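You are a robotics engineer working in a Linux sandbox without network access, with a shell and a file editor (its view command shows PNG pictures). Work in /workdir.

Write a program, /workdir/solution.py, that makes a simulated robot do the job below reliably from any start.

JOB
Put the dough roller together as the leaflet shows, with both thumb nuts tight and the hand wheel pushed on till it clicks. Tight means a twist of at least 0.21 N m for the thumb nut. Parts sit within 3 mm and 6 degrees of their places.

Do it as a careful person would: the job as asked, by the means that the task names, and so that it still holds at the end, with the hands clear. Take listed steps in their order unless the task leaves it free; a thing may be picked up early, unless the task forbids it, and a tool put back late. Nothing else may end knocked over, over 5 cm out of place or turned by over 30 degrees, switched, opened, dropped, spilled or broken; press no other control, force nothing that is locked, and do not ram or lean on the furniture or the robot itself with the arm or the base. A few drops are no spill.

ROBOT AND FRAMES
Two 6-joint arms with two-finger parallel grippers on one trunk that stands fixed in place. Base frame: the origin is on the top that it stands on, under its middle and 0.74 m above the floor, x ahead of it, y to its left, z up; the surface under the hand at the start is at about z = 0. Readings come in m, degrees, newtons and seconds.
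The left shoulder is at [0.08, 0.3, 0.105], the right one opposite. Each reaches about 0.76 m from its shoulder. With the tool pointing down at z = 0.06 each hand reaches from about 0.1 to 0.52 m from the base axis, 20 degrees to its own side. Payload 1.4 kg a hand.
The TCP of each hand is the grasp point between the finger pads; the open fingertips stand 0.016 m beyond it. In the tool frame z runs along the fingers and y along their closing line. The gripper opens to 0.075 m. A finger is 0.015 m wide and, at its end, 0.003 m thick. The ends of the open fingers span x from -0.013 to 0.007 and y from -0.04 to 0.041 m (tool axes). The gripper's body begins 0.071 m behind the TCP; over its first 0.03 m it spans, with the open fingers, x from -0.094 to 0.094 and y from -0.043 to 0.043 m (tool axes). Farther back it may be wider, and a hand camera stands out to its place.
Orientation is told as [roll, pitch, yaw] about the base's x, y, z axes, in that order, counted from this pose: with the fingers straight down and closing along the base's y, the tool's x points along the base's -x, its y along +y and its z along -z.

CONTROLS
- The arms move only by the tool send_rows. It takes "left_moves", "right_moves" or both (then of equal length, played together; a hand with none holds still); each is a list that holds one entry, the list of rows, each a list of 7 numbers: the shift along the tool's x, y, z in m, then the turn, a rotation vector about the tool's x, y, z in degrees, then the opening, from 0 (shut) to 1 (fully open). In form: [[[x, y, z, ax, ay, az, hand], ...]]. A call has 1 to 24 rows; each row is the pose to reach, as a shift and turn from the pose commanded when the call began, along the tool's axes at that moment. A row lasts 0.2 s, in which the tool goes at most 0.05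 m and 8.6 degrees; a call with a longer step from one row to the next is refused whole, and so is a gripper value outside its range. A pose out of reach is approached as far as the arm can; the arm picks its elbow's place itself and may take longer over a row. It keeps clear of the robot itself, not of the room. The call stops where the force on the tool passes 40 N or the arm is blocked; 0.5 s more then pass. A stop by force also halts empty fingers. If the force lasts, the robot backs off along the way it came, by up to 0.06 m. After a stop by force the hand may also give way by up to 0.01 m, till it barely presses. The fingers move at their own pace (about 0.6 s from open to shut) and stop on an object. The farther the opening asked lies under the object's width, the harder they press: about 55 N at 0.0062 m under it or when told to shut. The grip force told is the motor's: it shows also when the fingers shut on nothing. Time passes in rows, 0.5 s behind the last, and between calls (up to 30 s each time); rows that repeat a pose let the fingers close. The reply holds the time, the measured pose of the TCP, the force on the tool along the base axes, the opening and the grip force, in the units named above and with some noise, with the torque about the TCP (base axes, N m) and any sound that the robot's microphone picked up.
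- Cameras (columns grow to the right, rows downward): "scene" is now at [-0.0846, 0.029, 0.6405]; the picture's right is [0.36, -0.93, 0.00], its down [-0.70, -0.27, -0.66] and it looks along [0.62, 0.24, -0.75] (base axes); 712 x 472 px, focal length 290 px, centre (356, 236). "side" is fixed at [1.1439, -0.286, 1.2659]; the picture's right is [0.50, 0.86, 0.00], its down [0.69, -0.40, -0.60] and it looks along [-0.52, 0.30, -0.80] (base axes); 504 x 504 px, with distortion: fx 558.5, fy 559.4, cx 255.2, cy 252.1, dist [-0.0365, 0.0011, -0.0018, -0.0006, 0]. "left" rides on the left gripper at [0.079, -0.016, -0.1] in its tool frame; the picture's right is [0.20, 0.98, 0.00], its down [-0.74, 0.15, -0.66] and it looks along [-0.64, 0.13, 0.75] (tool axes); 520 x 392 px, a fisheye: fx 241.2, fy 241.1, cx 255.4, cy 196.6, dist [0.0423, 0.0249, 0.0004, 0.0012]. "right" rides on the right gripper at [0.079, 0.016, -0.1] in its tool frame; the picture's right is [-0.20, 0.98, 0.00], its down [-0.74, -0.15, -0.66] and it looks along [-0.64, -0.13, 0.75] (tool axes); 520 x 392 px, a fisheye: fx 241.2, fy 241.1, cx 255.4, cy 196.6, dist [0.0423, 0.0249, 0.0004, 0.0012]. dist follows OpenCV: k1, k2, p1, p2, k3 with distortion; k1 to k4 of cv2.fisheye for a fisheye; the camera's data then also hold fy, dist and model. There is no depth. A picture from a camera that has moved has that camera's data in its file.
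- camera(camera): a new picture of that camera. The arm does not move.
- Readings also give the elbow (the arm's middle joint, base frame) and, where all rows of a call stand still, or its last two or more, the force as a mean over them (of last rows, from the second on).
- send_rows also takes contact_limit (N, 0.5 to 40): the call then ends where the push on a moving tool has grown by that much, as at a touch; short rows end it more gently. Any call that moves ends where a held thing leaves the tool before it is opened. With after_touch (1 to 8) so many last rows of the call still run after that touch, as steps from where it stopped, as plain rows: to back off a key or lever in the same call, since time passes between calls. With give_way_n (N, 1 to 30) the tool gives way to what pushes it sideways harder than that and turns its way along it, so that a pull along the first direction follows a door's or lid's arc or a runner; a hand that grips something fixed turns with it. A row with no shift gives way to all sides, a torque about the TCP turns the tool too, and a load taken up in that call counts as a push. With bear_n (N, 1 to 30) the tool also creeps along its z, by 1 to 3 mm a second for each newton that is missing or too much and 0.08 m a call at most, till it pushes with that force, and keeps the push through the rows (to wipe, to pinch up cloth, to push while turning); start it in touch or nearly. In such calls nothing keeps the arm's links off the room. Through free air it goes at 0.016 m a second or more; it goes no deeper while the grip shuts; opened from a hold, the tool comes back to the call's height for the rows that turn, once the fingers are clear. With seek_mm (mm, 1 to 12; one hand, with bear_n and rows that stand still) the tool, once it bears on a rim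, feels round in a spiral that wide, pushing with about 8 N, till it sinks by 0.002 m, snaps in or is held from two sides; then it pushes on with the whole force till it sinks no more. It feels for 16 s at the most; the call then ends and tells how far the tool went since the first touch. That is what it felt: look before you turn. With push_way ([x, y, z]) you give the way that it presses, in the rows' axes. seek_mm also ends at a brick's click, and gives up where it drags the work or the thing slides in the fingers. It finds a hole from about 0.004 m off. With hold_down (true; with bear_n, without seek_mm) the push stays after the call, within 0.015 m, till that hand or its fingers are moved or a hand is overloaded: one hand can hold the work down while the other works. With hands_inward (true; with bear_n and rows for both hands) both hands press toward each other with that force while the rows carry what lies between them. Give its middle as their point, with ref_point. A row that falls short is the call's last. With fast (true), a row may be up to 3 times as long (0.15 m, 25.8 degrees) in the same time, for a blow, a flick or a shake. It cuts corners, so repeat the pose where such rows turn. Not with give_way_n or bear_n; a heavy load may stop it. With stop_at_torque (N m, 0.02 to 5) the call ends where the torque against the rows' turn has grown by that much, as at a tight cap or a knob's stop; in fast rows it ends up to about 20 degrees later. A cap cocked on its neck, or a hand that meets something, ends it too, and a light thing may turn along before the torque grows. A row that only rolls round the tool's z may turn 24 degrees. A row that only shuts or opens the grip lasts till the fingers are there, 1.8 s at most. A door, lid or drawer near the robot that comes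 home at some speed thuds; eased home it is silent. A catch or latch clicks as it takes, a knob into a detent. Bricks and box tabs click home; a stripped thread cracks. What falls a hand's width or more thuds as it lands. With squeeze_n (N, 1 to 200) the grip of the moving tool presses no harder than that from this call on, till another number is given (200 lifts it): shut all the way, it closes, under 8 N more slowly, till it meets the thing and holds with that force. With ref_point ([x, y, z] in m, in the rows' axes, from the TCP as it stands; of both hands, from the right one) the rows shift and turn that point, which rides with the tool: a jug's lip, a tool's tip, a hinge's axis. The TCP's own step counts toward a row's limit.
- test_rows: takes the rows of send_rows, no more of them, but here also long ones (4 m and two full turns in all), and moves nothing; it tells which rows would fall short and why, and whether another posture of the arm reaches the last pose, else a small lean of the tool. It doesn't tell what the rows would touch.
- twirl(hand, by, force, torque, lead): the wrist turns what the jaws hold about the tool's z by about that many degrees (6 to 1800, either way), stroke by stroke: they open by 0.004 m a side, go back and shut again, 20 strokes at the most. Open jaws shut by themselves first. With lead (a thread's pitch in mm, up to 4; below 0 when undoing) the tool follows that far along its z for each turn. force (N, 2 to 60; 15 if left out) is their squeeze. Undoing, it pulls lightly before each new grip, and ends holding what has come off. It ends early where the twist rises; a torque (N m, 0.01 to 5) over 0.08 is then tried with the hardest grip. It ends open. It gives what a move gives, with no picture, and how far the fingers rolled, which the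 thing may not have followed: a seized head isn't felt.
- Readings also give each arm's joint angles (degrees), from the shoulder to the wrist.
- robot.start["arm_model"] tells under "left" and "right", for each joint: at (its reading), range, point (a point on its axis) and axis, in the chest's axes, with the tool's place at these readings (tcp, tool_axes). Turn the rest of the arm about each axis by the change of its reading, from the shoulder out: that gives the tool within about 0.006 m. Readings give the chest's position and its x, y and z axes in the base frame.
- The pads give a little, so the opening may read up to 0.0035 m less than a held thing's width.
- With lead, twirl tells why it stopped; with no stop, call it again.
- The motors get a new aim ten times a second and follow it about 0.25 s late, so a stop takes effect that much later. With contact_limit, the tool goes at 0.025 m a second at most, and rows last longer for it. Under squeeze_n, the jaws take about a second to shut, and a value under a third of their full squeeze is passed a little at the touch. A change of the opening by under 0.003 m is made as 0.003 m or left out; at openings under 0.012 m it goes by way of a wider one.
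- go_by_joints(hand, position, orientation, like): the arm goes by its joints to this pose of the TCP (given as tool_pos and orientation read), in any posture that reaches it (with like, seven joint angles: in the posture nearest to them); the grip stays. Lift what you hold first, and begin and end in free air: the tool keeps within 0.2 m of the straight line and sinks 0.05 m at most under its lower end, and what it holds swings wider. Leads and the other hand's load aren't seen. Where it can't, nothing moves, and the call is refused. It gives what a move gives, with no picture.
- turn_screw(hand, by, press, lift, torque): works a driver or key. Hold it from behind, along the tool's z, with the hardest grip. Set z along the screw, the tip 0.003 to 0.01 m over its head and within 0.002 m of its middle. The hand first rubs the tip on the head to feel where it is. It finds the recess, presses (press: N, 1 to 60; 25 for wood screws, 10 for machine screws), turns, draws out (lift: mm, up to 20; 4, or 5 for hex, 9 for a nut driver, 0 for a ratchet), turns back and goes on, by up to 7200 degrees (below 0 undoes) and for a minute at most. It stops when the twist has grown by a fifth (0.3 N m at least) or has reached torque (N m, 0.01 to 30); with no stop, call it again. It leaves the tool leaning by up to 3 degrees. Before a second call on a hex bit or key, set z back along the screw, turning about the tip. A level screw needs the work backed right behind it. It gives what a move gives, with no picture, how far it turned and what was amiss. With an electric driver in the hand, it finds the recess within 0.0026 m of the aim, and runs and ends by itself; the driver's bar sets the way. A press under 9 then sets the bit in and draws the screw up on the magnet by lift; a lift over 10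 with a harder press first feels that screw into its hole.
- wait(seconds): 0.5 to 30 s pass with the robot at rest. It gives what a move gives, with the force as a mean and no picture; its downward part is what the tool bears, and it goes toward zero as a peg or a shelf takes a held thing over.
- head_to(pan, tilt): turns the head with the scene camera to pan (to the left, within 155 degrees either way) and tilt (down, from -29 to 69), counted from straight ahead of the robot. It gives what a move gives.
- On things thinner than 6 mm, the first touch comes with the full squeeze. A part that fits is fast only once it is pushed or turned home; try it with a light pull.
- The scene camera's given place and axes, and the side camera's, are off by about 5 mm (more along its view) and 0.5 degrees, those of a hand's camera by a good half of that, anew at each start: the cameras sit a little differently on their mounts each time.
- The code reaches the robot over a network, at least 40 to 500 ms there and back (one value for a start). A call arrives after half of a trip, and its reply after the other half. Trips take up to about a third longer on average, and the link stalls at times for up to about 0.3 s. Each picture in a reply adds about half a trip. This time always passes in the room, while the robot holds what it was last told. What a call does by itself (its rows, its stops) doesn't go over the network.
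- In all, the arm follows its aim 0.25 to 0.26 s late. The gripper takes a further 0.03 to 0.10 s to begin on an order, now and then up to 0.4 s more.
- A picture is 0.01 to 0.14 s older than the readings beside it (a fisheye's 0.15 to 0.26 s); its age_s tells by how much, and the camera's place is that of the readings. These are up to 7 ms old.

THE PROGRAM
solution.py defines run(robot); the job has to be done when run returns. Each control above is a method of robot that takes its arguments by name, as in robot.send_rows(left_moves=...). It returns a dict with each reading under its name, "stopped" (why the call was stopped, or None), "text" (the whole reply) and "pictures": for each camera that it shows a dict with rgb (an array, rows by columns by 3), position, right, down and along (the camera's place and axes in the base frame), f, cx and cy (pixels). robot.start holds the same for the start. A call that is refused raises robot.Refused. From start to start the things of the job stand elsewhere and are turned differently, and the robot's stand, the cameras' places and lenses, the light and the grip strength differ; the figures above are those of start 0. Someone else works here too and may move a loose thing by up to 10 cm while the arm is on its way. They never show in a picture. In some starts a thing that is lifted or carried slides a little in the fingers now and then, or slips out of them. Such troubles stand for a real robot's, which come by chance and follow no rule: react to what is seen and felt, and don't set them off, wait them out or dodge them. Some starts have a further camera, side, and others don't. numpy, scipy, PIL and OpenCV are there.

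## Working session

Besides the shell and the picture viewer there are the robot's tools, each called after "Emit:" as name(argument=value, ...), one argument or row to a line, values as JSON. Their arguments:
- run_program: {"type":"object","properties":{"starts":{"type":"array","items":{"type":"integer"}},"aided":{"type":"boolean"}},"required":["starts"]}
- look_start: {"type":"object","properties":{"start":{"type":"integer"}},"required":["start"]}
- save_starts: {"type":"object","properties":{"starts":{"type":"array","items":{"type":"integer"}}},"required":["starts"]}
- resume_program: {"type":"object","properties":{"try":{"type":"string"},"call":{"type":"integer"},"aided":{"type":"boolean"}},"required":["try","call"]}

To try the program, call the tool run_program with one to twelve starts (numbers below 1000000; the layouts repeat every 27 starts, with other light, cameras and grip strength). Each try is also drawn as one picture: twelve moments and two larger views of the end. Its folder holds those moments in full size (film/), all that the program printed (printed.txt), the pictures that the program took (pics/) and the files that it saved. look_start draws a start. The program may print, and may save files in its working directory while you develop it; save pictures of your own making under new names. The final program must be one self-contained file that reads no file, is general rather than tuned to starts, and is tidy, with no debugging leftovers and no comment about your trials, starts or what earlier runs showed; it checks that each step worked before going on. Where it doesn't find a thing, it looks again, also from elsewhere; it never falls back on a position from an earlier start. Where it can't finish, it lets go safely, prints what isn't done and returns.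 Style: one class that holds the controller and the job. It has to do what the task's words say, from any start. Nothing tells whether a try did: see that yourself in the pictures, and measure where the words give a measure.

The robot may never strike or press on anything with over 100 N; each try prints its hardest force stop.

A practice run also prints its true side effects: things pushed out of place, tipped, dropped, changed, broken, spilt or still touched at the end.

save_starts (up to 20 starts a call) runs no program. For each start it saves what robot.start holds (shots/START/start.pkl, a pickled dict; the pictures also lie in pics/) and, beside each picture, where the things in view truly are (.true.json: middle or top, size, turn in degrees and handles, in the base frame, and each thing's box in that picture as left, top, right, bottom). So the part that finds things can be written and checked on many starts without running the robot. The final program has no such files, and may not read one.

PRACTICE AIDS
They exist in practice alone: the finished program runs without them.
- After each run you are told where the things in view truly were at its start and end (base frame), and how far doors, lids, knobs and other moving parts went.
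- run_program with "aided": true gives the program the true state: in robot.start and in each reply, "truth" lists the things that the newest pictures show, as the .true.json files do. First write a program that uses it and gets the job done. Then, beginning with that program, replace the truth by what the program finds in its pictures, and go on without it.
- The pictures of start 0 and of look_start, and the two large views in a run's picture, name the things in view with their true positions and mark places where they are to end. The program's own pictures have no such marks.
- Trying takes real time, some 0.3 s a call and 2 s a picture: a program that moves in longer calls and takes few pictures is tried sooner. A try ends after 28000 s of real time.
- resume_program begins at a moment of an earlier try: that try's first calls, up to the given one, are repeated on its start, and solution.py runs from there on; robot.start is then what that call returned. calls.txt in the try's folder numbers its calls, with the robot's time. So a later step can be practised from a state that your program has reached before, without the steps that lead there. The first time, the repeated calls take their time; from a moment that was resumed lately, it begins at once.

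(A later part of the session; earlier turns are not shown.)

```bash
cd /workdir && cat src/e_hand* && cat dev/build.py && diff -r src tmp/src_045
```

```text
# ---------------------------------------------------------------- the hand's bulk, and ways to hold things

def hand_balls(side, width):
    """Rows of place (tool frame) and radius that fill the hand."""
    rows = [(x, y, -85.5, 14.5) for x, y in product(np.linspace(-80, -7, 6), np.linspace(-29, 29, 5))]
    for t in np.linspace(0, 1, 9):
        rows += [(-89 + 91 * t, y, -76, 5) for y in (-38, 38)] + [(x, -38 + 76 * t, -76, 5) for x in (-89, 2)]
    rows += [(-44, 0, z, 30) for z in (-120, -145)] + [(89, -18 * side, -112, 20)] + [(x, 0, -135, 14) for x in (0, 30, 60)]
    fingers = []
    for z, r in ((13.5, 2), (9, 2), (4.5, 2.2), (0, 2.4), (-6, 3), (-13, 3.8), (-22, 5.5), (-33, 8), (-46, 11), (-60, 12)):
        far = np.interp(-z, [-15.3, 2, 33, 58], [-6, -23, -58, -94])
        fingers += [(x, s * r, z, r) for x in np.linspace(7 - r, far + r, 6) for s in (-1, 1)]
    opening = np.vstack([np.zeros((len(rows), 4)), np.sign(fingers) * [0, 0.5, 0, 0]])
    return np.array(rows + fingers) / 1e3 + np.multiply.outer(width, opening)


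def link_balls(points, axes):
    """Balls along the upper arm, the forearm, the wrist and the motor that stands out from it."""
    balls, points = [], points + 0.078 * axes[..., 4:5, :] * (np.arange(6) == 5)[:, None]
    for first, radius, count in ((1, 0.045, 7), (2, 0.04, 8), (3, 0.04, 3), (4, 0.036, 3)):
        share = np.linspace(0, 1, count)[:, None]
        P = points[..., first, None, :] * (1 - share) + points[..., first + 1, None, :] * share
        balls.append(np.concatenate([P, 0 * P[..., :1] + radius], -1))
    return np.concatenate(balls, -2)


def room_for(P, radius, obstacles, enough=0.03):
    """The least distance of each set of balls from the obstacles, which are (shape, pose)."""
    radius, flat = np.broadcast_to(radius, P.shape[:-1]).ravel(), P.reshape(-1, 3).T.copy()
    room = np.full(len(radius), enough)
    for shape, T in obstacles:
        middle, half = apply(T, shape.centre), np.abs(T[:3, :3]) @ shape.extent + enough
        near = np.flatnonzero(flat[2] - radius < middle[2] + half[2])
        for k in (0, 1):
            near = near[np.abs(flat[k, near] - middle[k]) - radius[near] < half[k]]
        if len(near):
            room[near] = np.minimum(room[near], distance(shape, apply(inv(T), flat[:, near].T)) - radius[near])
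    return room.reshape(P.shape[:-1]).min(-1)


def room_below(balls):
    """How high each set of balls is over the table, allowing for the corners that balls round off."""
    return (balls[..., 2] - 1.25 * balls[..., 3]).min(-1)


def room_at_bases(P, radius):
    """The least distance of each set of balls from the space that the robot keeps free round its arms' feet.

    The robot stops short of that space by itself, so a little way into it counts for less."""
    P = np.abs(np.stack([P[..., 0], np.abs(P[..., 1]), P[..., 2]], -1) - arm_base(1))
    foot, column = (norm(np.maximum(P - core, 0), axis=-1) for core in ([0.017, 0.091, 0.039], [0, 0, 0.13]))
    room = (np.minimum(foot - 0.036, column - 0.07) - radius).min(-1)
    return room + 0.8 * np.clip(-room, 0, 0.007)


TIP = np.array([0.001, 0, 0.012])


def holds(points, headings, leans, best_lean=None, tilts=(0,), tip=TIP):
    """Tool poses in a part's frame with the fingertips at these points (mm), and how awkward each is."""
    rows = np.array([(*p, h, lean, t) for p, h, lean, t in product(points, headings, leans, tilts)])
    R = Rotation.from_euler("ZXY", rows[:, [3, 5, 4]] * [1, 1, -1], degrees=True).as_matrix() @ DOWN
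    slant = 0 if best_lean is None else rows[:, 4] - best_lean
    return pose(R, rows[:, :3] / 1e3 - R @ tip), (slant / 50) ** 2 + (rows[:, 5] / 40) ** 2 + (rows[:, 1] / 45) ** 2


def handling(grasps, width, entry, turns, above=None, fall=0, loose=0, span=0, way=Z, mass=0.0, turn_cost=0.0,
             skews=(0,), tilts=(0,), tolerance=(0.6, 0.6, 2.5, 2, 2, 1.5), slip=(2.5, 1, 2.5, 1.5, 4, 1.5), vague=1.6):
    """How a kind of part is held (`width`) and where it begins to engage (`entry`, along `way` from its seat).

    `turns` are the ways round in which it may go in, `fall` is how far it may slide home by itself, and `loose`
    how far from home it then stays. It engages `span` to either side of its middle. In a tight place the fingers
    may come askew or tilted, since they right the part as they close. `slip` is how far it may shift in the fingers,
    and `vague` how far its sighted place may be off."""
    return Record(grasps=grasps[0], cost=grasps[1], width=(width + np.zeros(len(grasps[0]))) / 1e3, entry=entry / 1e3, above=(above or entry + 28) / 1e3,
                  fall=fall / 1e3, loose=loose / 1e3, ends=np.outer([-span, span], Y) / 1e3, way=way, mass=mass, turns=turns,
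                  turn_cost=turn_cost + np.zeros(len(turns)), skews=list(product(skews, tilts)), tolerance=variance(*tolerance),
                  slip=variance(*slip), vague=vague / 1e3)


def or_else(usual, spare):
    return np.concatenate([usual[0], spare[0]]), np.r_[usual[1], spare[1] + 4]


def block_holds(height, leans, best_lean=10):
    """Grasps across a block's width, or else along one of its flanges; and their widths."""
    grasps = or_else(holds([(0, 0, height)], (0, 180), leans, best_lean),
                     holds([(0, -9, height), (0, 9, height)], (90, 270), leans, best_lean))
    return grasps, np.abs(grasps[0][:, :2, 1]) @ [40.8, 25.4]


LEANS, HALF_TURN = range(-45, 51, 5), turned(Z, [0, 180])
NUT_RIM = (0, 0, 12)
LOWER_AXIS = SLOT_FLOOR + BRASS_HEIGHT
UPPER_AXIS = LOWER_AXIS + BLUE_HEIGHT - 0.2
BLOCK = dict(turns=HALF_TURN, skews=(0, 15, -15, 30, -30), tilts=(0, 10, -10, 20, -20))
ROLLER = dict(grasps=holds([(0, 0, 0)], (-90, 90), LEANS, -15, range(-30, 31, 10), 0 * TIP), width=44, entry=9, span=CHEEK,
              mass=0.68, turns=turned(Y, range(-40, 41, 10)), turn_cost=(np.arange(-40, 41, 10) / 35) ** 2,
              tolerance=(0.8, 0.8, 2.5, 0.7, 6, 0.5))
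HANDLING = {
    "bearing": handling(*block_holds(11, LEANS), entry=POST_TOP - SLOT_FLOOR, fall=45, mass=0.13, **BLOCK),
    "block": handling(*block_holds(30, LEANS), entry=POST_TOP - LOWER_AXIS, fall=20, mass=0.04, **BLOCK),
    "cap": handling(*block_holds(16, LEANS), entry=POST_TOP - UPPER_AXIS, fall=15, mass=0.13, **BLOCK),
    "drive roller": handling(above=POST_TOP - LOWER_AXIS + 20, **ROLLER),
    "upper roller": handling(above=POST_TOP - UPPER_AXIS + 25, **ROLLER),
    "bridge": handling(holds([(0, y, 13) for y in (0, 25, -25, 55, -55)], (-90, 90), LEANS, -15), 22, STUD_TOP - POST_TOP,
                       (turned(Y, [0, -4, -8])[:, None] @ HALF_TURN).reshape(-1, 4, 4), fall=6, span=CHEEK, mass=0.27,
                       turn_cost=np.repeat([0, 1.5, 4], 2), skews=(0, 15, -15, 30, -30), tolerance=(0.4, 0.4, 2, 0.7, 2, 0.2)),
    "nut": handling(holds([NUT_RIM], range(0, 360, 20), range(0, 57, 4), 20), 31, STUD_TOP - NUT_SEAT,
                    turned(Z, range(0, 360, 20)), loose=7.5, tilts=(0, 15, -15), vague=3.6),
    "plate": handling(holds([(0, y, 7) for y in (0, 20, -20, 45, -45, 70, -70)], (-90, 90), LEANS, -15), 55,
                      REST_PIN_TOP - REST_TOP, (turned(Y, [0, 5, -2.5, -5])[:, None] @ HALF_TURN).reshape(-1, 4, 4), above=29, fall=9,
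                      span=PLATE_Y, mass=0.08, turn_cost=np.repeat([0, 0.3, 0.1, 0.3], 2), skews=(0, 8, -8, 15, -15),
                      tilts=(0, 10, -10), tolerance=(0.5, 0.5, 2, 1, 2, 0.3)),
    "wheel": handling(or_else(holds([(-29, 0, 5)], (0,), range(10, 61, 5), 25), holds([(0, -26, 29)], (-90, 90), LEANS, 0, (0, 20, -20))),
                      16, 18, turned(Y, range(-40, 41, 10)), way=-Y, mass=0.19, slip=(4, 0.5, 4, 0.5, 4, 0.5), vague=3.3),
}

PLACES, HEADINGS = np.array(list(product(np.arange(0.12, 0.5, 0.04), np.arange(-0.3, 0.7, 0.04), [0]))), turned(Z, np.arange(16) * 22.5)
VANTAGES = holds([(x, y, z) for x, y in ((0, 0), (-50, 0), (0, 50), (0, -50), (50, 0)) for z in (55, 85, 120)],
                 range(0, 360, 30), (-20, 0, 20, 40), 0, (0, 25, -25, 45, -45))[0]

# Ways to hold a block that has to be tipped over: from all round.
TIPPING = {kind: handling(*block_holds(1e3 * SHAPES[kind].centre[2], range(-180, 180, 9), None), 0, [], skews=(0, 15, -15), tilts=(0, 20, -20))
           for kind in BLOCKS}

# Ways to hold the bridge by its end, to swing it round on the table.
BRIDGE_END = np.concatenate([holds([(x, CHEEK, 6)], [heading], range(0, 46, 5))[0] for x, heading in ((-27, 0), (27, 180))])

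# Look-alikes are sought together, and large things first.
ROLLERS, BUSHES = ("drive roller", "upper roller"), ("bearing", "cap")
STANDS = {"drive roller": "cradle", "upper roller": "cradle", "wheel": "stand"}
FAMILIES = [ROLLERS, ("wheel",), ("plate",), ("bridge",), ("block",), BUSHES, ("nut",)]


def lie_of(thing):
    """The way of resting on the table that is nearest to how a thing lies."""
    return max(LIES[thing.kind], key=lambda lie: lie[2, :3] @ thing.pose[2, :3])


def family_of(kind):
    return next(family for family in FAMILIES if kind in family)


# The leaflet's steps: a kind of part, and its seats in the frame.
STEPS = [(kind, [shift(np.array(seat) / 1e3) for seat in seats]) for kind, seats in (
    ("bearing", [(0, s * CHEEK, SLOT_FLOOR) for s in (1, -1)]),
    ("drive roller", [(0, 0, LOWER_AXIS)]),
    ("block", [(0, s * CHEEK, LOWER_AXIS) for s in (1, -1)]),
    ("upper roller", [(0, 0, UPPER_AXIS)]),
    ("cap", [(0, s * CHEEK, UPPER_AXIS) for s in (1, -1)]),
    ("bridge", [(0, 0, POST_TOP)]),
    ("nut", [(STUD, s * CHEEK, NUT_SEAT) for s in (1, -1)]),
    ("plate", [(s * PLATE_X, 0, REST_TOP) for s in (1, -1)]),
    ("wheel", [(0, -147, LOWER_AXIS)]))]


"""python3 dev/build.py [parts=N] [resume=state.pkl] [script=file] [v=1] | final"""
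import sys,glob,base64
o=dict(a.split('=') for a in sys.argv[1:] if '=' in a)
s=''.join(open(f).read() for f in sorted(glob.glob('/workdir/src/*.py')))
if 'final' not in sys.argv:
    s+=open('/workdir/dev/harness.py').read()
    s+='\nPARTS, VERBOSE, RESUME = %s, %s, %r\n'%(o.get('parts',99),o.get('v',0),base64.b64encode(open(glob.glob(o['resume'])[0],'rb').read()).decode() if 'resume' in o else None)
    import pickle
    only={}
    for item in o.get('only','').split(';'):
        if item:
            st,kinds=item.split(':');d=pickle.load(open(f'/workdir/shots/{st}/start.pkl','rb'))
            only[tuple(round(v,3) for v in d['left_tool_pos']+d['right_tool_pos'])]=kinds.split(',')
    s+='ONLY = %r\nCAP = %s\n'%(only,o.get('cap',2400))
    if 'script' in o: s+=open(o['script']).read()
compile(s,'s','exec');open('/workdir/solution.py','w').write(s)
diff -r src/g_job.py tmp/src_045/g_job.py
136,148c136,144
<         ways = [(arm, q, seen) for arm in self.arms for q, seen in zip(*self.overviews(arm, P, floor, random))]
<         family, views = family_of(thing.kind), []
<         while ways and len(views) < 5 and self.missing(family) > 0:
<             arm, q, seen = max(ways, key=lambda way: way[2] @ unseen)
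<             ways = [way for way in ways if way[0] is not arm or norm(way[1] - q) > 0.6]
<             unseen, arm.opening = unseen * (1 - 0.9 * seen), FULL_OPENING
<             self.travel(arm, q)
<             views.append(self.look(arm))
<             self.sight_frame(arm, views[-1])
<             self.survey(views[-1], centre, 0.25)
<         if self.missing(family) > 0 and family not in self.upset:
<             self.upset.add(family)
<             for view in views:
---
>         views = [(arm, q, seen) for arm in self.arms for q, seen in zip(*self.overviews(arm, P, floor, random))]
>         for _ in range(5):
>             if views and self.missing(family_of(thing.kind)) > 0:
>                 arm, q, seen = max(views, key=lambda view: view[2] @ unseen)
>                 views = [view for view in views if view[0] is not arm or norm(view[1] - q) > 0.6]
>                 unseen, arm.opening = unseen * (1 - 0.9 * seen), FULL_OPENING
>                 self.travel(arm, q)
>                 view = self.look(arm)
>                 self.sight_frame(arm, view)
258,259c254
<         P = apply(stops, P[::len(P) // 40])
<         room = np.minimum(room_for(P, 0.0, self.obstacles(thing), 0.04), room_at_bases(P, -0.025))
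---
>         room = room_for(apply(stops, P[::len(P) // 40]), 0.0, self.obstacles(thing), 0.04)
```

```bash
cd /workdir && cat src/f_control* src/g_job*
```

```text
# ---------------------------------------------------------------- the controller and the job

PLAY = rad([0.5, 1.1, 1.0, 1.2, 1.1, 0.8])          # how far a joint's aim must lead before friction lets it go
SCATTER = rad([0.15, 0.2, 0.3, 0.15, 0.1, 0.1])     # how exactly a joint then stops
STIFFNESS = np.array([80.0, 80, 80, 10, 10, 10])    # N m per radian
STEADY = np.r_[rad([1.5, 1.2, 1.2, 3.5, 2, 2]), 0.006, 0.006]   # how far an arm's joints and its foot may be off
PASSING = np.r_[[0.0015] * 3, rad([0.35] * 3)]                  # and its tool on top of that, anew in each posture
LIFT, UNFOLD, FOLD = np.array([[0, -1, 0, 0, 0, 0], [0, 0, -1, 0, 0, 0], [0, -0.5, 1, -0.5, 0, 0]])
TOUCH, GRIP_PLAY, NARROW, MARGIN, HOVER = 0.0015, 0.0035, 0.012, 0.02, 0.045
STROKE_STEP = 7.0                                   # degrees between the grasps round a nut
TWIST, WRIST_DRAG = 0.45, 0.25                      # N m: what a nut is given, and what friction adds to the reading


class Assembler:
    def __init__(self, robot):
        self.robot = robot
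        self.arms = [Record(name=name, side=side, held=None, failed=[], looked=[], opening=FULL_OPENING, lead=np.array([-PLAY, PLAY]),
                            error=np.zeros(14), doubt=np.diag(np.r_[STEADY, PASSING] ** 2), sighted=np.zeros(6))
                     for name, side in (("left", 1), ("right", -1))]
        self.things, self.fitted, self.fixtures, self.mistaken = [], [], [], []
        self.frame, self.built, self.places, self.upset = None, SHAPES["frame"], PLACES, set()
        self.snapped = self.blocked = False
        self.take(robot.start)

    # ------------------------------------------------------------ where the arms are
    # A posture holds the joints as the motors read them. `error` is what the cameras show them to be off by.

    def take(self, reply):
        self.reply = reply
        self.snapped |= "snap" in reply.get("text", "")
        for arm in self.arms:
            R = Rotation.from_euler("xyz", reply[arm.name + "_orientation"], degrees=True).as_matrix() @ DOWN
            arm.q, arm.width = inverse(arm.side, pose(R, reply[arm.name + "_tool_pos"])), reply[arm.name + "_width"]
            arm.overstretched = rad(reply[arm.name + "_joint angles"][3]) < CRANK

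    def tool(self, arm, q=None):
        T = forward(arm.side, (arm.q if q is None else q) + arm.error[:6])[0]
        return shift([*arm.error[6:8], 0]) @ T @ twist(arm.error[8:])

    def posture(self, arm, T):
        return inverse(arm.side, shift([*-arm.error[6:8], 0]) @ T @ twist(-arm.error[8:])) - arm.error[:6]

    def motion(self, arm, point, q=None):
        """How each joint moves and turns a point that rides with the tool."""
        return jacobian(arm.side, (arm.q if q is None else q) + arm.error[:6], point - [*arm.error[6:8], 0])

    def balls(self, arm, q, width):
        T, points, axes = forward(arm.side, q + arm.error[:6])
        hand = hand_balls(arm.side, width)
        P = apply(T @ twist(arm.error[8:]), hand[..., :3])
        hand = np.concatenate([P, 0 * P[..., :1] + hand[..., 3:]], -1)
        return np.concatenate([hand, link_balls(points, axes)], -2) + [*arm.error[6:8], 0, 0]

    def obstacles(self, without=None):
        return self.fixtures + [(SHAPES[t.kind], t.pose) for t in self.things + self.fitted
                                if t is not without and not any(t is arm.held for arm in self.arms)]

    def room(self, arm, q, width, without=None, floor=-0.006):
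        """For each posture, how far the arm and what it holds stay from everything else."""
        balls, hand = self.balls(arm, q, width), hand_balls(arm.side, width)
        T, points, axes = forward(arm.side, q)
        rooms = [((points[..., 4, :] - points[..., 0, :]) * np.cross(axes[..., 1, :], Z)).sum(-1) - 0.06,
                 room_at_bases(apply(T, hand[..., :3]), hand[..., 3])]
        if arm.held and arm.held is not without:
            P, links = SHAPES[arm.held.kind].P, link_balls(points, axes)[..., :10, None, :]
            P = apply(self.tool(arm, q) @ arm.held.grip, P[::len(P) // 250 + 1])
            rooms += [room_at_bases(P, -0.02), (norm(P[..., None, ::3, :] - links[..., :3], axis=-1) - links[..., 3]).min((-1, -2))]
            balls = np.concatenate([balls, np.concatenate([P, 0 * P[..., :1]], -1)], -2)
        rooms.append(room_for(balls[..., :3], balls[..., 3], self.obstacles(without)))
        return np.minimum(np.min(rooms, 0), room_below(balls) - floor)

    # ------------------------------------------------------------ moving

    def bend(self, arm, q, force, point):
        """How far the aim must lie beyond a posture for this force at a point."""
        return np.asarray(force) @ self.motion(arm, point, q)[:3] / STIFFNESS

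    def sag(self, arm, q):
        if not arm.held:
            return 0 * q
        return self.bend(arm, q, 9.8 * HANDLING[arm.held.kind].mass * Z, (self.tool(arm, q) @ arm.held.grip)[:3, 3])

    def rest(self, arm, q):
        """The aim at which no joint wants to leave a posture."""
        return q + arm.lead.mean(0) + self.sag(arm, q)

    def set_aim(self, arm, aim):
        """Sends the arm to a posture by its joints. False if that is refused."""
        T, like = forward(arm.side, aim)[0], np.array(self.reply[arm.name + "_joint angles"])
        arm.aim, like[[1, 3, 4]] = aim, np.degrees(aim[1:4])
        try:
            self.take(self.robot.go_by_joints(hand=arm.name, position=T[:3, 3].tolist(), like=like.tolist(),
                                              orientation=Rotation.from_matrix(T[:3, :3] @ DOWN).as_euler("xyz", degrees=True).tolist()))
        except self.robot.Refused:
            return False
        return True

    def anchor(self, arm):
        """Sets the aim anew where the arm stands, or just above if that is refused, since rows count from the aim.

        An elbow that has passed its straight position comes back as the stretched arm swings down."""
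        q = np.clip(self.rest(arm, arm.q), LOW + 0.01, HIGH - 0.01)
        for elbow, lift in rad([(8, 8), (14, 8), (14, 4), (14, 0), (30, 0)]) if arm.overstretched else ():
            self.set_aim(arm, np.minimum(q + (elbow - q[2]) * FOLD + lift * LIFT, HIGH - 0.05))
        if not any(self.set_aim(arm, np.clip(q + lift * (LIFT + UNFOLD), LOW + 0.01, HIGH - 0.01)) for lift in np.arange(0, 0.2, 0.02)):
            raise RuntimeError(f"the {arm.name} arm is stuck")

    def play(self, arm, aims, pace=1.0, **options):
        """Leads the arm's aim through these joint angles. False if something stopped it."""
        rows = [arm.aim]
        for aim in np.clip(aims, LOW + 0.002, HIGH - 0.002):
            T = forward(arm.side, np.linspace(rows[-1], aim, 9))[0]
            steps = gap(T[:-1], T[1:])
            count = 8 * max(norm(steps[:, :3], axis=1).max() / 0.047, norm(steps[:, 3:], axis=1).max() / rad(8.2),
                            np.abs(aim - rows[-1]).max() / rad(80)) / pace
            rows += list(np.linspace(rows[-1], aim, int(count) + 2)[1:])
        for first in range(1, len(rows), 24):
            part = np.array(rows[first - 1:first + 24])
            T = forward(arm.side, part)[0]
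            steps = gap(np.eye(4), inv(T[0]) @ T[1:])
            moves = np.column_stack([steps[:, :3], np.degrees(steps[:, 3:]), [arm.opening / FULL_OPENING] * len(steps)])
            self.take(self.robot.send_rows(**{arm.name + "_moves": [moves.tolist()]}, **options))
            arm.aim, self.blocked = part[-1], bool(self.reply["stopped"])
            stopped = self.blocked or "out of reach" in self.reply["text"] or arm.overstretched
            for each in self.arms if stopped else ():
                self.anchor(each)
            self.mind_grip(arm)
            if stopped:
                return False
        return True

    def mind_grip(self, arm):
        """Breaks off what is being done if the fingers no longer have their part."""
        if arm.held and arm.width < arm.held.width - GRIP_PLAY:
            arm.held.pose = self.tool(arm) @ arm.held.grip
            self.lose(arm.held)
            arm.held = None
            raise InterruptedError("a part was lost")

    def follow(self, arm, path, pace=1.0, pause=0, relax=True, free=True):
        """Goes through postures, leading each joint by its play, and relaxes at the end."""
        aims, last, way = [], arm.q, np.zeros(6)
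        for q in path:
            before, way = way, np.where(np.abs(q - last) > rad(0.03), np.sign(q - last), 0)
            lead = arm.lead.mean(0) + way * (arm.lead[1] - arm.lead[0]) / 2
            if (way != before).any() and (pause or not aims):
                aims.append(last + lead + self.sag(arm, last))
            aims += [q + lead + self.sag(arm, q)] * (1 + pause)
            last, run = q, np.abs(q - last)
        aims += [aims[-1]] * (3 - pause) + [self.rest(arm, last)] * relax
        arrived = self.play(arm, aims, pace)
        if arrived and free:
            miss = np.clip(last - arm.q, -0.025, 0.025) * (run > rad(0.6)) * (0.2 if run.max() < rad(25) else 0.07)
            arm.lead = np.clip(arm.lead + miss * [1 + (way < 0), 1 + (way > 0)], [-2.6 * PLAY, 0.1 * PLAY], [-0.1 * PLAY, 2.6 * PLAY])
        return arrived

    def glide(self, arm, T, pace=0.5, **options):
        """Takes the tool straight to a pose."""
        start = self.tool(arm)
        path = self.posture(arm, between(start, T, int(norm(T[:3, 3] - start[:3, 3]) / 0.02) + 1))
        return self.follow(arm, path, pace, **options)

    def trim(self, arm, T, point, tolerance, tries=3):
        """Brings the tool to a pose with as few joints as will do. `point` (tool frame) is what has to be right.

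        Friction allows no small steps, so a joint takes a run-up for them. True if the tool had to be moved."""
        scale = 1 / np.sqrt(np.diag(tolerance))
        for done in range(tries):
            here = self.tool(arm) @ shift(point)
            miss = gap(here, T @ shift(point)) * scale
            J, options = self.motion(arm, here[:3, 3]) * scale[:, None], []
            for used in np.array(list(product((False, True), repeat=6))):
                change = np.zeros(6)
                change[used] = np.linalg.solve(J[:, used].T @ J[:, used] + 400 * np.eye(used.sum()), J[:, used].T @ miss)
                change = np.clip(arm.q + change, LOW + 0.02, HIGH - 0.02) * used - arm.q * used
                options.append((norm(miss - J @ change) ** 2 + norm(J * SCATTER * used) ** 2 + 0.5 * used.any(), change))
            change = min(options, key=lambda option: option[0])[1]
            if np.abs(miss).max() < 1 or not change.any():
                return done > 0
            run_up = -np.sign(change) * rad(0.8) * (np.abs(change) < rad(0.7))
            if not self.follow(arm, [arm.q + run_up] * int(run_up.any()) + [arm.q + change], pause=1):
                break
        return True

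    def route(self, arm, goal):
        """Postures that lead to the goal clear of everything: straight, over the top, or by a detour."""
        start, random, floors = arm.q, np.random.default_rng(0), np.array([[0], [0.028]])
        ends = self.room(arm, np.array([start, goal]), arm.opening, floor=floors)
        ups = [(q, LIFT if q[1] > 0.15 or q[2] < 1.1 else UNFOLD) for q in (start, goal)]

        def shortfall(path):
            q = np.vstack([np.linspace(a, b, int(np.abs(b - a).max() / 0.025) + 2) for a, b in zip([start] + path, path)])
            P = self.tool(arm, q)[:, :3, 3]
            gone = np.r_[0, np.cumsum(norm(np.diff(P, axis=0), axis=1))]
            need = np.minimum(MARGIN, np.minimum(ends[:, :1] + 0.15 * gone, ends[:, 1:] + 0.15 * (gone[-1] - gone)) - 0.002)
            return (need - self.room(arm, q, arm.opening, floor=floors)).max()

        def routes():
            yield [goal]
            for lifts in sorted(product(range(5), repeat=2), key=sum)[1:]:
                yield [q + rad(10) * lift * up for (q, up), lift in zip(ups, lifts) if lift] + [goal]
            for lift, tuck in product((0.05, 0.3), ([-40, 115, 85], [-65, 110, 85])):
                first, second = (np.r_[q[0], rad(tuck), q[4:]] for q in (start, goal))
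                yield [start + lift * LIFT, first, second, goal + lift * LIFT, goal]
            for _ in range(150):
                via = [q + random.uniform(5, 35) * rad(up + random.normal(size=6) * [0.3, 0.2, 0.5, 0.7, 0.5, 0.7]) for q, up in ups]
                yield [np.clip(q, LOW + 0.05, HIGH - 0.05) for q in via] + [goal]

        best = (np.inf, None)
        for count, path in enumerate(routes()):
            best = min(best, (shortfall(path), path), key=lambda option: option[0])
            if best[0] <= (0.003 if count > 28 else 0):
                break
        return best[1]

    def back_off(self, arm):
        """Moves the arm a little, to where it has the most room."""
        steps = rad(5) * np.array(list(product([0], *[(-2, -1, 0, 1, 2)] * 3, [0], [0])))
        ways = np.clip(arm.q + np.multiply.outer([0.3, 1], steps), LOW + 0.03, HIGH - 0.03)
        room = self.room(arm, ways, arm.opening).sum(0) - 0.01 * norm(steps, axis=1)
        self.follow(arm, [ways[1, room.argmax()]])

    def move(self, arm, goal):
        """Goes to a posture by a free route. False if it doesn't get there."""
        for _ in range(3):
            if np.abs(arm.q - goal).max() > 0.06 and not self.follow(arm, self.route(arm, np.clip(goal, LOW, HIGH)), pause=1):
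                if self.blocked:
                    return False
                if np.abs(arm.q - goal).max() < 0.15:
                    break
                self.back_off(arm)
        return np.abs(arm.q - goal).max() < 0.15

    def travel(self, arm, goal):
        """The same, once the other arm is out of the way."""
        other = self.arms[arm is self.arms[0]]
        aside = other.q[0] * other.side > 1.2 and self.tool(other)[2, 3] > 0.18
        return (aside or self.move(other, rad([100 * other.side, 20, 62, 80, 0, 0]))) and self.move(arm, goal)

    def parked(self, arm, heading=75):
        return rad([heading * arm.side, -15, 95, 82, 0, 0])

    def set_fingers(self, arm, opening):
        arm.opening = min(opening, FULL_OPENING)
        self.play(arm, [arm.aim] * 2)

    def relax(self, arm):
        self.play(arm, [self.rest(arm, arm.q)])

    def rise(self, arm, height, way=Z):
        """Moves the tool straight up, or as nearly so as the joints allow."""
        if not self.glide(arm, shift(height * way) @ self.tool(arm)):
            self.follow(arm, [arm.q + LIFT * height / 0.4], 0.5)

    # ------------------------------------------------------------ looking

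    def look(self, arm):
        return self.hand_view(arm, self.robot.camera(camera=arm.name)["pictures"][arm.name])

    def hand_view(self, arm, picture):
        view = view_of(picture)
        hide_hand(view, arm.side, arm.width, arm.mount)
        view.pose, view.tints = self.tool(arm) @ arm.mount, tints_of(view)
        return view

    def look_round(self, pan, tilt):
< truncated lines 267-425 >
...llen else planar(*T[:2, 3], yaw_of(T)) @ RESTS[kind]
                self.things = [t for t in self.things if t.kind != kind or kind not in ROLLERS]
                self.things.append(Record(kind=kind, pose=T, fallen=fallen, home=None, sure=sure))

    def find_leaflet(self, view):
        if all(shape is not SHAPES["leaflet"] for shape, _ in self.fixtures):
            for found in spot(view, "leaflet", apply(self.frame, [0.15, 0.15, 0]), 0.15, 4):
                T = inv(self.frame) @ found.pose
                if found.quality > 0.63 and abs(yaw_of(T)) < 0.25 and T[0, 3] > 0.1:
                    self.fixtures.append((SHAPES["leaflet"], found.pose))
                    return

    def find_tins(self, view):
        for T in spot_tins(view, np.arange(0.15, 0.85, 0.008), np.arange(-0.75, -0.1, 0.008)):
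            if all(shape is not SHAPES["tin"] or norm((T - known)[:3, 3]) > 0.05 for shape, known in self.fixtures):
                self.fixtures.append((SHAPES["tin"], T))

    def search(self, kinds):
        """Looks about, with the head and then with the hands, till all loose parts of these kinds are known."""
        left, right = self.arms
        for pan, heading in ((-35, 145), (15, 145), (35, -80)):
            if self.missing(kinds) > 0:
                self.travel(right, rad([-130, 20, 62, 80, 0, 0]))
                self.travel(left, rad([heading, 45, 25, 80, 0, 0]))
                view = self.scene_view(self.look_round(pan, 55))
                self.find_leaflet(view)
                self.find_tins(view)
                self.survey(view)
        for arm, heading in ((left, -40), (right, 20), (left, 45), (right, 65), (left, -85), (left, 0), (left, 85), (right, -10)):
            if self.missing(kinds) > 0:
                self.travel(arm, self.parked(arm, heading * arm.side))
                self.survey(self.look(arm))

    def overviews(self, arm, P, floor, random):
        """Random postures that keep the hand above a height, and how well each shows each of these points."""
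        q = rad(random.uniform([-35, -30, 30, 20, -45, -110], [35, 50, 130, 84, 45, 110], (1200, 6)))
        q[:, 0] = np.clip(q[:, 0] + np.arctan2(*(P.mean(0) - arm_base(arm.side))[1::-1]), -2, 2)
        q = q[self.room(arm, q, FULL_OPENING, floor=-1) > MARGIN]
        q = q[self.tool(arm, q)[:, 2, 3] > floor]
        tools = self.tool(arm, q)
        far = norm((tools @ arm.mount)[:, None, :3, 3] - P, axis=-1)
        return q, ramp(np.transpose([self.outlook(arm, tools, point, None) for point in P]), 0, 0.8) * ramp(far, 0.6, 0.2)

    def hunt(self, thing):
        """Looks from above for a part that is no longer where it was, each time at what has been seen least."""
        random, centre = np.random.default_rng(len(self.mistaken)), thing.pose[:3, 3] * [1, 1, 0]
        P = centre + random.normal(size=(50, 3)) * np.outer(np.linspace(0.01, 0.1, 50), X + Y)
        P, unseen = P + np.outer(relief(P, self.obstacles()) + 0.012, Z), np.ones(len(P))
        floor = 0.225 if norm(centre - self.frame[:3, 3]) < 0.25 else 0.11
        ways = [(arm, q, seen) for arm in self.arms for q, seen in zip(*self.overviews(arm, P, floor, random))]
        family, views = family_of(thing.kind), []
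        while ways and len(views) < 5 and self.missing(family) > 0:
            arm, q, seen = max(ways, key=lambda way: way[2] @ unseen)
            ways = [way for way in ways if way[0] is not arm or norm(way[1] - q) > 0.6]
            unseen, arm.opening = unseen * (1 - 0.9 * seen), FULL_OPENING
            self.travel(arm, q)
            views.append(self.look(arm))
            self.sight_frame(arm, views[-1])
            self.survey(views[-1], centre, 0.25)
        if self.missing(family) > 0 and family not in self.upset:
            self.upset.add(family)
            for view in views:
                self.survey(view, centre, 0.25)

    def confirm(self, arm, thing):
        """Finds a loose part anew with a hand's camera; it may have been moved, or mistaken."""
        view, shape, level = self.look(arm), SHAPES[thing.kind], np.kron(np.eye(2), thing.pose[:3, :3].T)
        tilt = 0.04 / shape.extent.max()
        doubt = level @ variance(7, 7, 1, tilt, tilt, 5) @ level.T + thing.fallen * leeway(shape)
        if thing.fallen:
            self.sight_frame(arm, view)
        seen = self.sight(arm, view, shape, thing.pose, doubt, 0.65 if thing.kind in BLOCKS else 0.58)
        if seen is None or thing.fallen and not thing.sure and agreement(view, shape, inv(view.pose) @ seen[None], 0.002, True)[0] < 0.25:
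            self.distrust(thing)
            return False
        thing.pose = seen
        if not thing.sure:
            kind, T = self.identify(view, thing.kind, seen)
            if kind:
                thing.kind, thing.pose, thing.sure = kind, T, True
        return True

    # ------------------------------------------------------------ planning

    def ease(self, arm, tools):
        """How well each tool pose suits the arm: 0 at best, less where it has failed, -inf if it can't be reached."""
        q = self.posture(arm, tools)
        slack = np.minimum(q - LOW, HIGH - q).min(-1)
        return np.where(slack > rad(2), -1.5 * ramp(slack, rad(11), rad(2)) ** 2 - 3 * likeness(tools, arm.failed), -np.inf)

    def merit(self, arm, tools, width, thing, grace=0.0):
        """The same, with the room round the hand."""
        merit = self.ease(arm, tools)
        able = np.isfinite(merit)
        if able.any():
            room = self.room(arm, self.posture(arm, tools[able]), np.broadcast_to(width, able.shape)[able], thing) + grace
            merit[able] += np.where(room > -TOUCH, -2 * ramp(room, 0.01, TOUCH) ** 2 - 3 * ramp(room, TOUCH, -TOUCH), -np.inf)
        return merit

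    def taking(self, arm, thing, how, T, skews=((0, 0),)):
        """For each grasp of a part that stands at T: its merit, the tool's pose in the part's frame, and the opening."""
        tips, shape, up, ways = shift(apply(how.grasps, TIP[None])[:, 0]), SHAPES[thing.kind], T[2, :3], []
        for skew, tilt in skews:
            tools = tips @ pose(rot(rad(skew) * up) @ rot(rad(tilt) * np.cross(up, how.grasps[:, :3, 1]))) @ inv(tips) @ how.grasps
            gape = np.minimum(how.width + 0.016 + 0.0004 * abs(skew), FULL_OPENING)
            merit = sum(self.merit(arm, shift(rise * Z) @ T @ tools, gape, thing) for rise in (0, HOVER)) / 2
            ways.append((merit - np.hypot(skew, 1.5 * tilt) / 15, tools, gape))
        merit, tools, gapes = map(np.array, zip(*ways))
        best, hand = (merit.argmax(0), np.arange(len(tips))), hand_balls(arm.side, how.width + 0.016)
        clash = room_for(apply(how.grasps, hand[..., :3]), hand[..., 3], [(shape, np.eye(4))]) < 0.004
        blind = ramp(self.outlook(arm, shift(HOVER * Z) @ T @ tools[best], apply(T, tips[0, :3, 3]), thing), 0.6, -1)
        return Record(merit=np.where(clash, -np.inf, merit.max(0) - 1.5 * blind), tools=tools[best], gapes=gapes[best])

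    def release(self, arm, thing, seats, grasps, width):
        """How far short of its seat a part has to be let go with these grasps, and the merit of that."""
        how = HANDLING[thing.kind]
        falls = np.arange(0, how.fall + 1e-6, 0.003)
        merit = np.array([self.merit(arm, self.frame @ shift(fall * how.way) @ seats @ grasps, width + 0.004, thing) - 25 * fall
                          for fall in falls])
        return falls[merit.argmax(0)], merit.max(0)

    def giving(self, arm, thing, seat):
        """For each grasp, the best way round to put the part in, and its merit."""
        how = HANDLING[thing.kind]
        seats = seat @ how.turns
        above = self.frame @ shift((how.above - 0.01) * how.way) @ seats[:, None] @ how.grasps
        cost = how.turn_cost[:, None] + 3 * ramp(self.posture(arm, above)[..., 2], rad(45), rad(25)) ** 2
        merit = self.ease(arm, above) - cost
        turn, grasp = np.nonzero(merit >= np.maximum(np.sort(merit, 0)[-min(4, len(seats))], -99))
        merit[:] = -np.inf
        if len(turn):
            merit[turn, grasp] = (self.merit(arm, above[turn, grasp], how.width[grasp], thing) - cost[turn, grasp]
                                  + self.release(arm, thing, seats[turn], how.grasps[grasp], how.width[grasp])[1])
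        stretch = max(norm((apply(self.frame, seat[:3, 3]) - arm_base(arm.side))[:2]) - 0.49, 0)
        return seats[merit.argmax(0)], merit.max(0) - how.cost - stretch * (50 if thing.kind == "nut" else 15)

    def moving(self, thing, righting):
        """A plan to lay a part down at a roomy place: as it lies, or a quarter turn nearer to upright."""
        how, lies, gives = TIPPING.get(thing.kind, HANDLING[thing.kind]), lie_of(thing), []
        if righting:
            lies = LIES[thing.kind][1:5] if thing.pose[2, 2] < -0.5 else LIES[thing.kind][0]
        P = self.free_places()
        room = room_for(P[:, None], 0.0, self.obstacles(thing), 0.12)
        for arm in self.arms:
            place = P[np.argmax(room - 0.4 * np.abs(norm(P - arm_base(arm.side), axis=1) - 0.3))]
            stops = (shift(place) @ HEADINGS[:, None] @ lies).reshape(-1, 4, 4)
            merit = self.merit(arm, stops[:, None] @ how.grasps, how.width + 0.016, thing)
            if righting:
                merit += merit[:, how.grasps[:, 2, 2] < -0.6].max(1, keepdims=True)
            gives.append((stops[merit.argmax(0)], merit.max(0) - how.cost / 4))
        return Record(**vars(self.plan(thing, how, gives)) | {"last": False})

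    def reach(self, thing):
        """The merit of the best grasp of a part."""
        how = HANDLING[thing.kind] if lie_of(thing)[2, 2] > 0.5 else TIPPING[thing.kind]
        return max((self.taking(arm, thing, how, thing.pose, how.skews).merit - how.cost / 4).max() for arm in self.arms)

    def clearing(self, thing, reach):
        """A plan to move away a neighbour that makes a part hard to reach, if there is one."""
        for other in sorted(self.things, key=lambda t: norm((t.pose - thing.pose)[:3, 3]))[1:4]:
            self.forget(other)
            gain = self.reach(thing) - max(reach, -6)
            self.things.append(other)
            if gain > 1 and other.kind not in STANDS:
                plan = self.moving(other, False)
                if plan.merit > max(reach, -6):
                    return plan

    def stops(self, thing, lies):
        """The poses in which a part can be laid on the table in one of these ways, and the room round each."""
        stops, P = (shift(self.free_places()[:, None]) @ lies).reshape(-1, 4, 4), SHAPES[thing.kind].P
        P = apply(stops, P[::len(P) // 40])
        room = np.minimum(room_for(P, 0.0, self.obstacles(thing), 0.04), room_at_bases(P, -0.025))
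        return stops[room > 0.025], room[room > 0.025]

    def plan(self, thing, how, gives):
        """The best way to take a part: straight to its goal, or first to a place on the table from where it can be."""
        takes = [self.taking(arm, thing, how, thing.pose) for arm in self.arms]
        if max((take.merit - how.cost / 4).max() for take in takes) < -1.5:
            takes = [self.taking(arm, thing, how, thing.pose, how.skews) for arm in self.arms]

        def choose(merits, bonus=0.0, stop=None):
            k, n = np.unravel_index(np.argmax(merits), np.shape(merits))
            return Record(merit=np.max(merits) + bonus, arm=self.arms[k], thing=thing, grasp=how.grasps[n], width=how.width[n],
                          tool=takes[k].tools[n], gape=takes[k].gapes[n], goal=gives[k][0][n] if stop is None else stop,
                          last=stop is None, reach=max((take.merit - how.cost / 4).max() for take in takes))

        best = choose([take.merit + give for take, (_, give) in zip(takes, gives)])
        if best.merit > max(give.max() for _, give in gives) - 1.5 or thing.kind == "wheel":
            return best
        headings = HEADINGS[:8] if how is HANDLING[thing.kind] and thing.kind in PERIODS else HEADINGS
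        stops, room = self.stops(thing, headings @ lie_of(thing))

        def rated(merits):
            return np.array([[self.ease(arm, stops @ how.grasps[n]) + merit[n] for n in np.argsort(-merit)[:12]]
                             for arm, merit in zip(self.arms, merits)]).max((0, 1))

        firsts, seconds = [take.merit - how.cost / 4 for take in takes], [give for _, give in gives]
        rough = rated(firsts) + rated(seconds) + 20 * room - norm(stops[:, :3, 3] - self.frame[:3, 3] + 0.15 * X, axis=1)
        for stop in stops[np.argsort(-rough)[:12 * np.isfinite(rough).any()]]:
            there = np.array([self.taking(arm, thing, how, stop).merit for arm in self.arms])
            plan = choose(there + firsts, (there + seconds).max() - 1.5, stop)
            best = plan if plan.merit > best.merit + 0.1 else best
        return best

    def slides(self, thing):
        """A part can be pushed by a side, and the bridge swung by an end. Gives the part's path, tool poses and the opening."""
        for face, slant in product(range(0, 360, 90), (0, 25, -25)):
            inward, way = turned(Z, [face, face + slant])[:, :3, 0]
            ray = 0.008 * Z - np.outer(np.arange(0, 0.15, 0.001), inward)
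            beside = ray[np.argmax(distance(SHAPES[thing.kind], apply(inv(lie_of(thing)), ray)) > 0.017)]
            yield shift(np.outer([0.02, 0.04, 0.065], way)), holds([1e3 * beside], range(0, 360, 30), (0, 20, 40), 0, (0, 20, -20))[0], NARROW
        for end, angle in product(HALF_TURN, (-10, 10)) if thing.kind == "bridge" else ():
            pivot = end @ shift(-CHEEK / 1e3 * Y)
            yield pivot @ turned(Z, angle * np.arange(1, 4)) @ inv(pivot), end @ BRIDGE_END, 0.04

    def shoves(self, thing):
        """Ways to slide a part to a better place: merit, arm, opening, and the tool's first and last pose in the part's frame."""
        lie = lie_of(thing)
        how, ground = HANDLING[thing.kind] if lie[2, 2] > 0.5 else TIPPING[thing.kind], thing.pose @ inv(lie)

        def worth(T):
            reach = min(norm(T[:3, 3] - arm_base(arm.side)) for arm in self.arms)
            return max(-4, *(self.taking(arm, thing, how, T).merit.max() for arm in self.arms)) - 20 * abs(reach - 0.35)

        present = worth(thing.pose)
        for path, grasps, gape in self.slides(thing):
            places = ground @ path @ lie
            if room_for(apply(places, SHAPES[thing.kind].P[::10]) + 0.008 * thing.fallen * Z, 0.0, self.obstacles(thing)).min() < 0.004:
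                continue
            gain, slant = worth(places[-1]), np.abs(unit(path[-1, :2, 3])).min()
            tools = ground @ np.array([shift(HOVER * Z), np.eye(4), path[-1]])[:, None] @ grasps
            for arm in self.arms if gain > present else ():
                merit = self.merit(arm, tools, gape, thing).min(0) + 2 * (tools[1, :, :3, 2] @ -Z)
                yield merit.max() + gain - slant, arm, gape, *inv(thing.pose) @ tools[1:, merit.argmax()]
```

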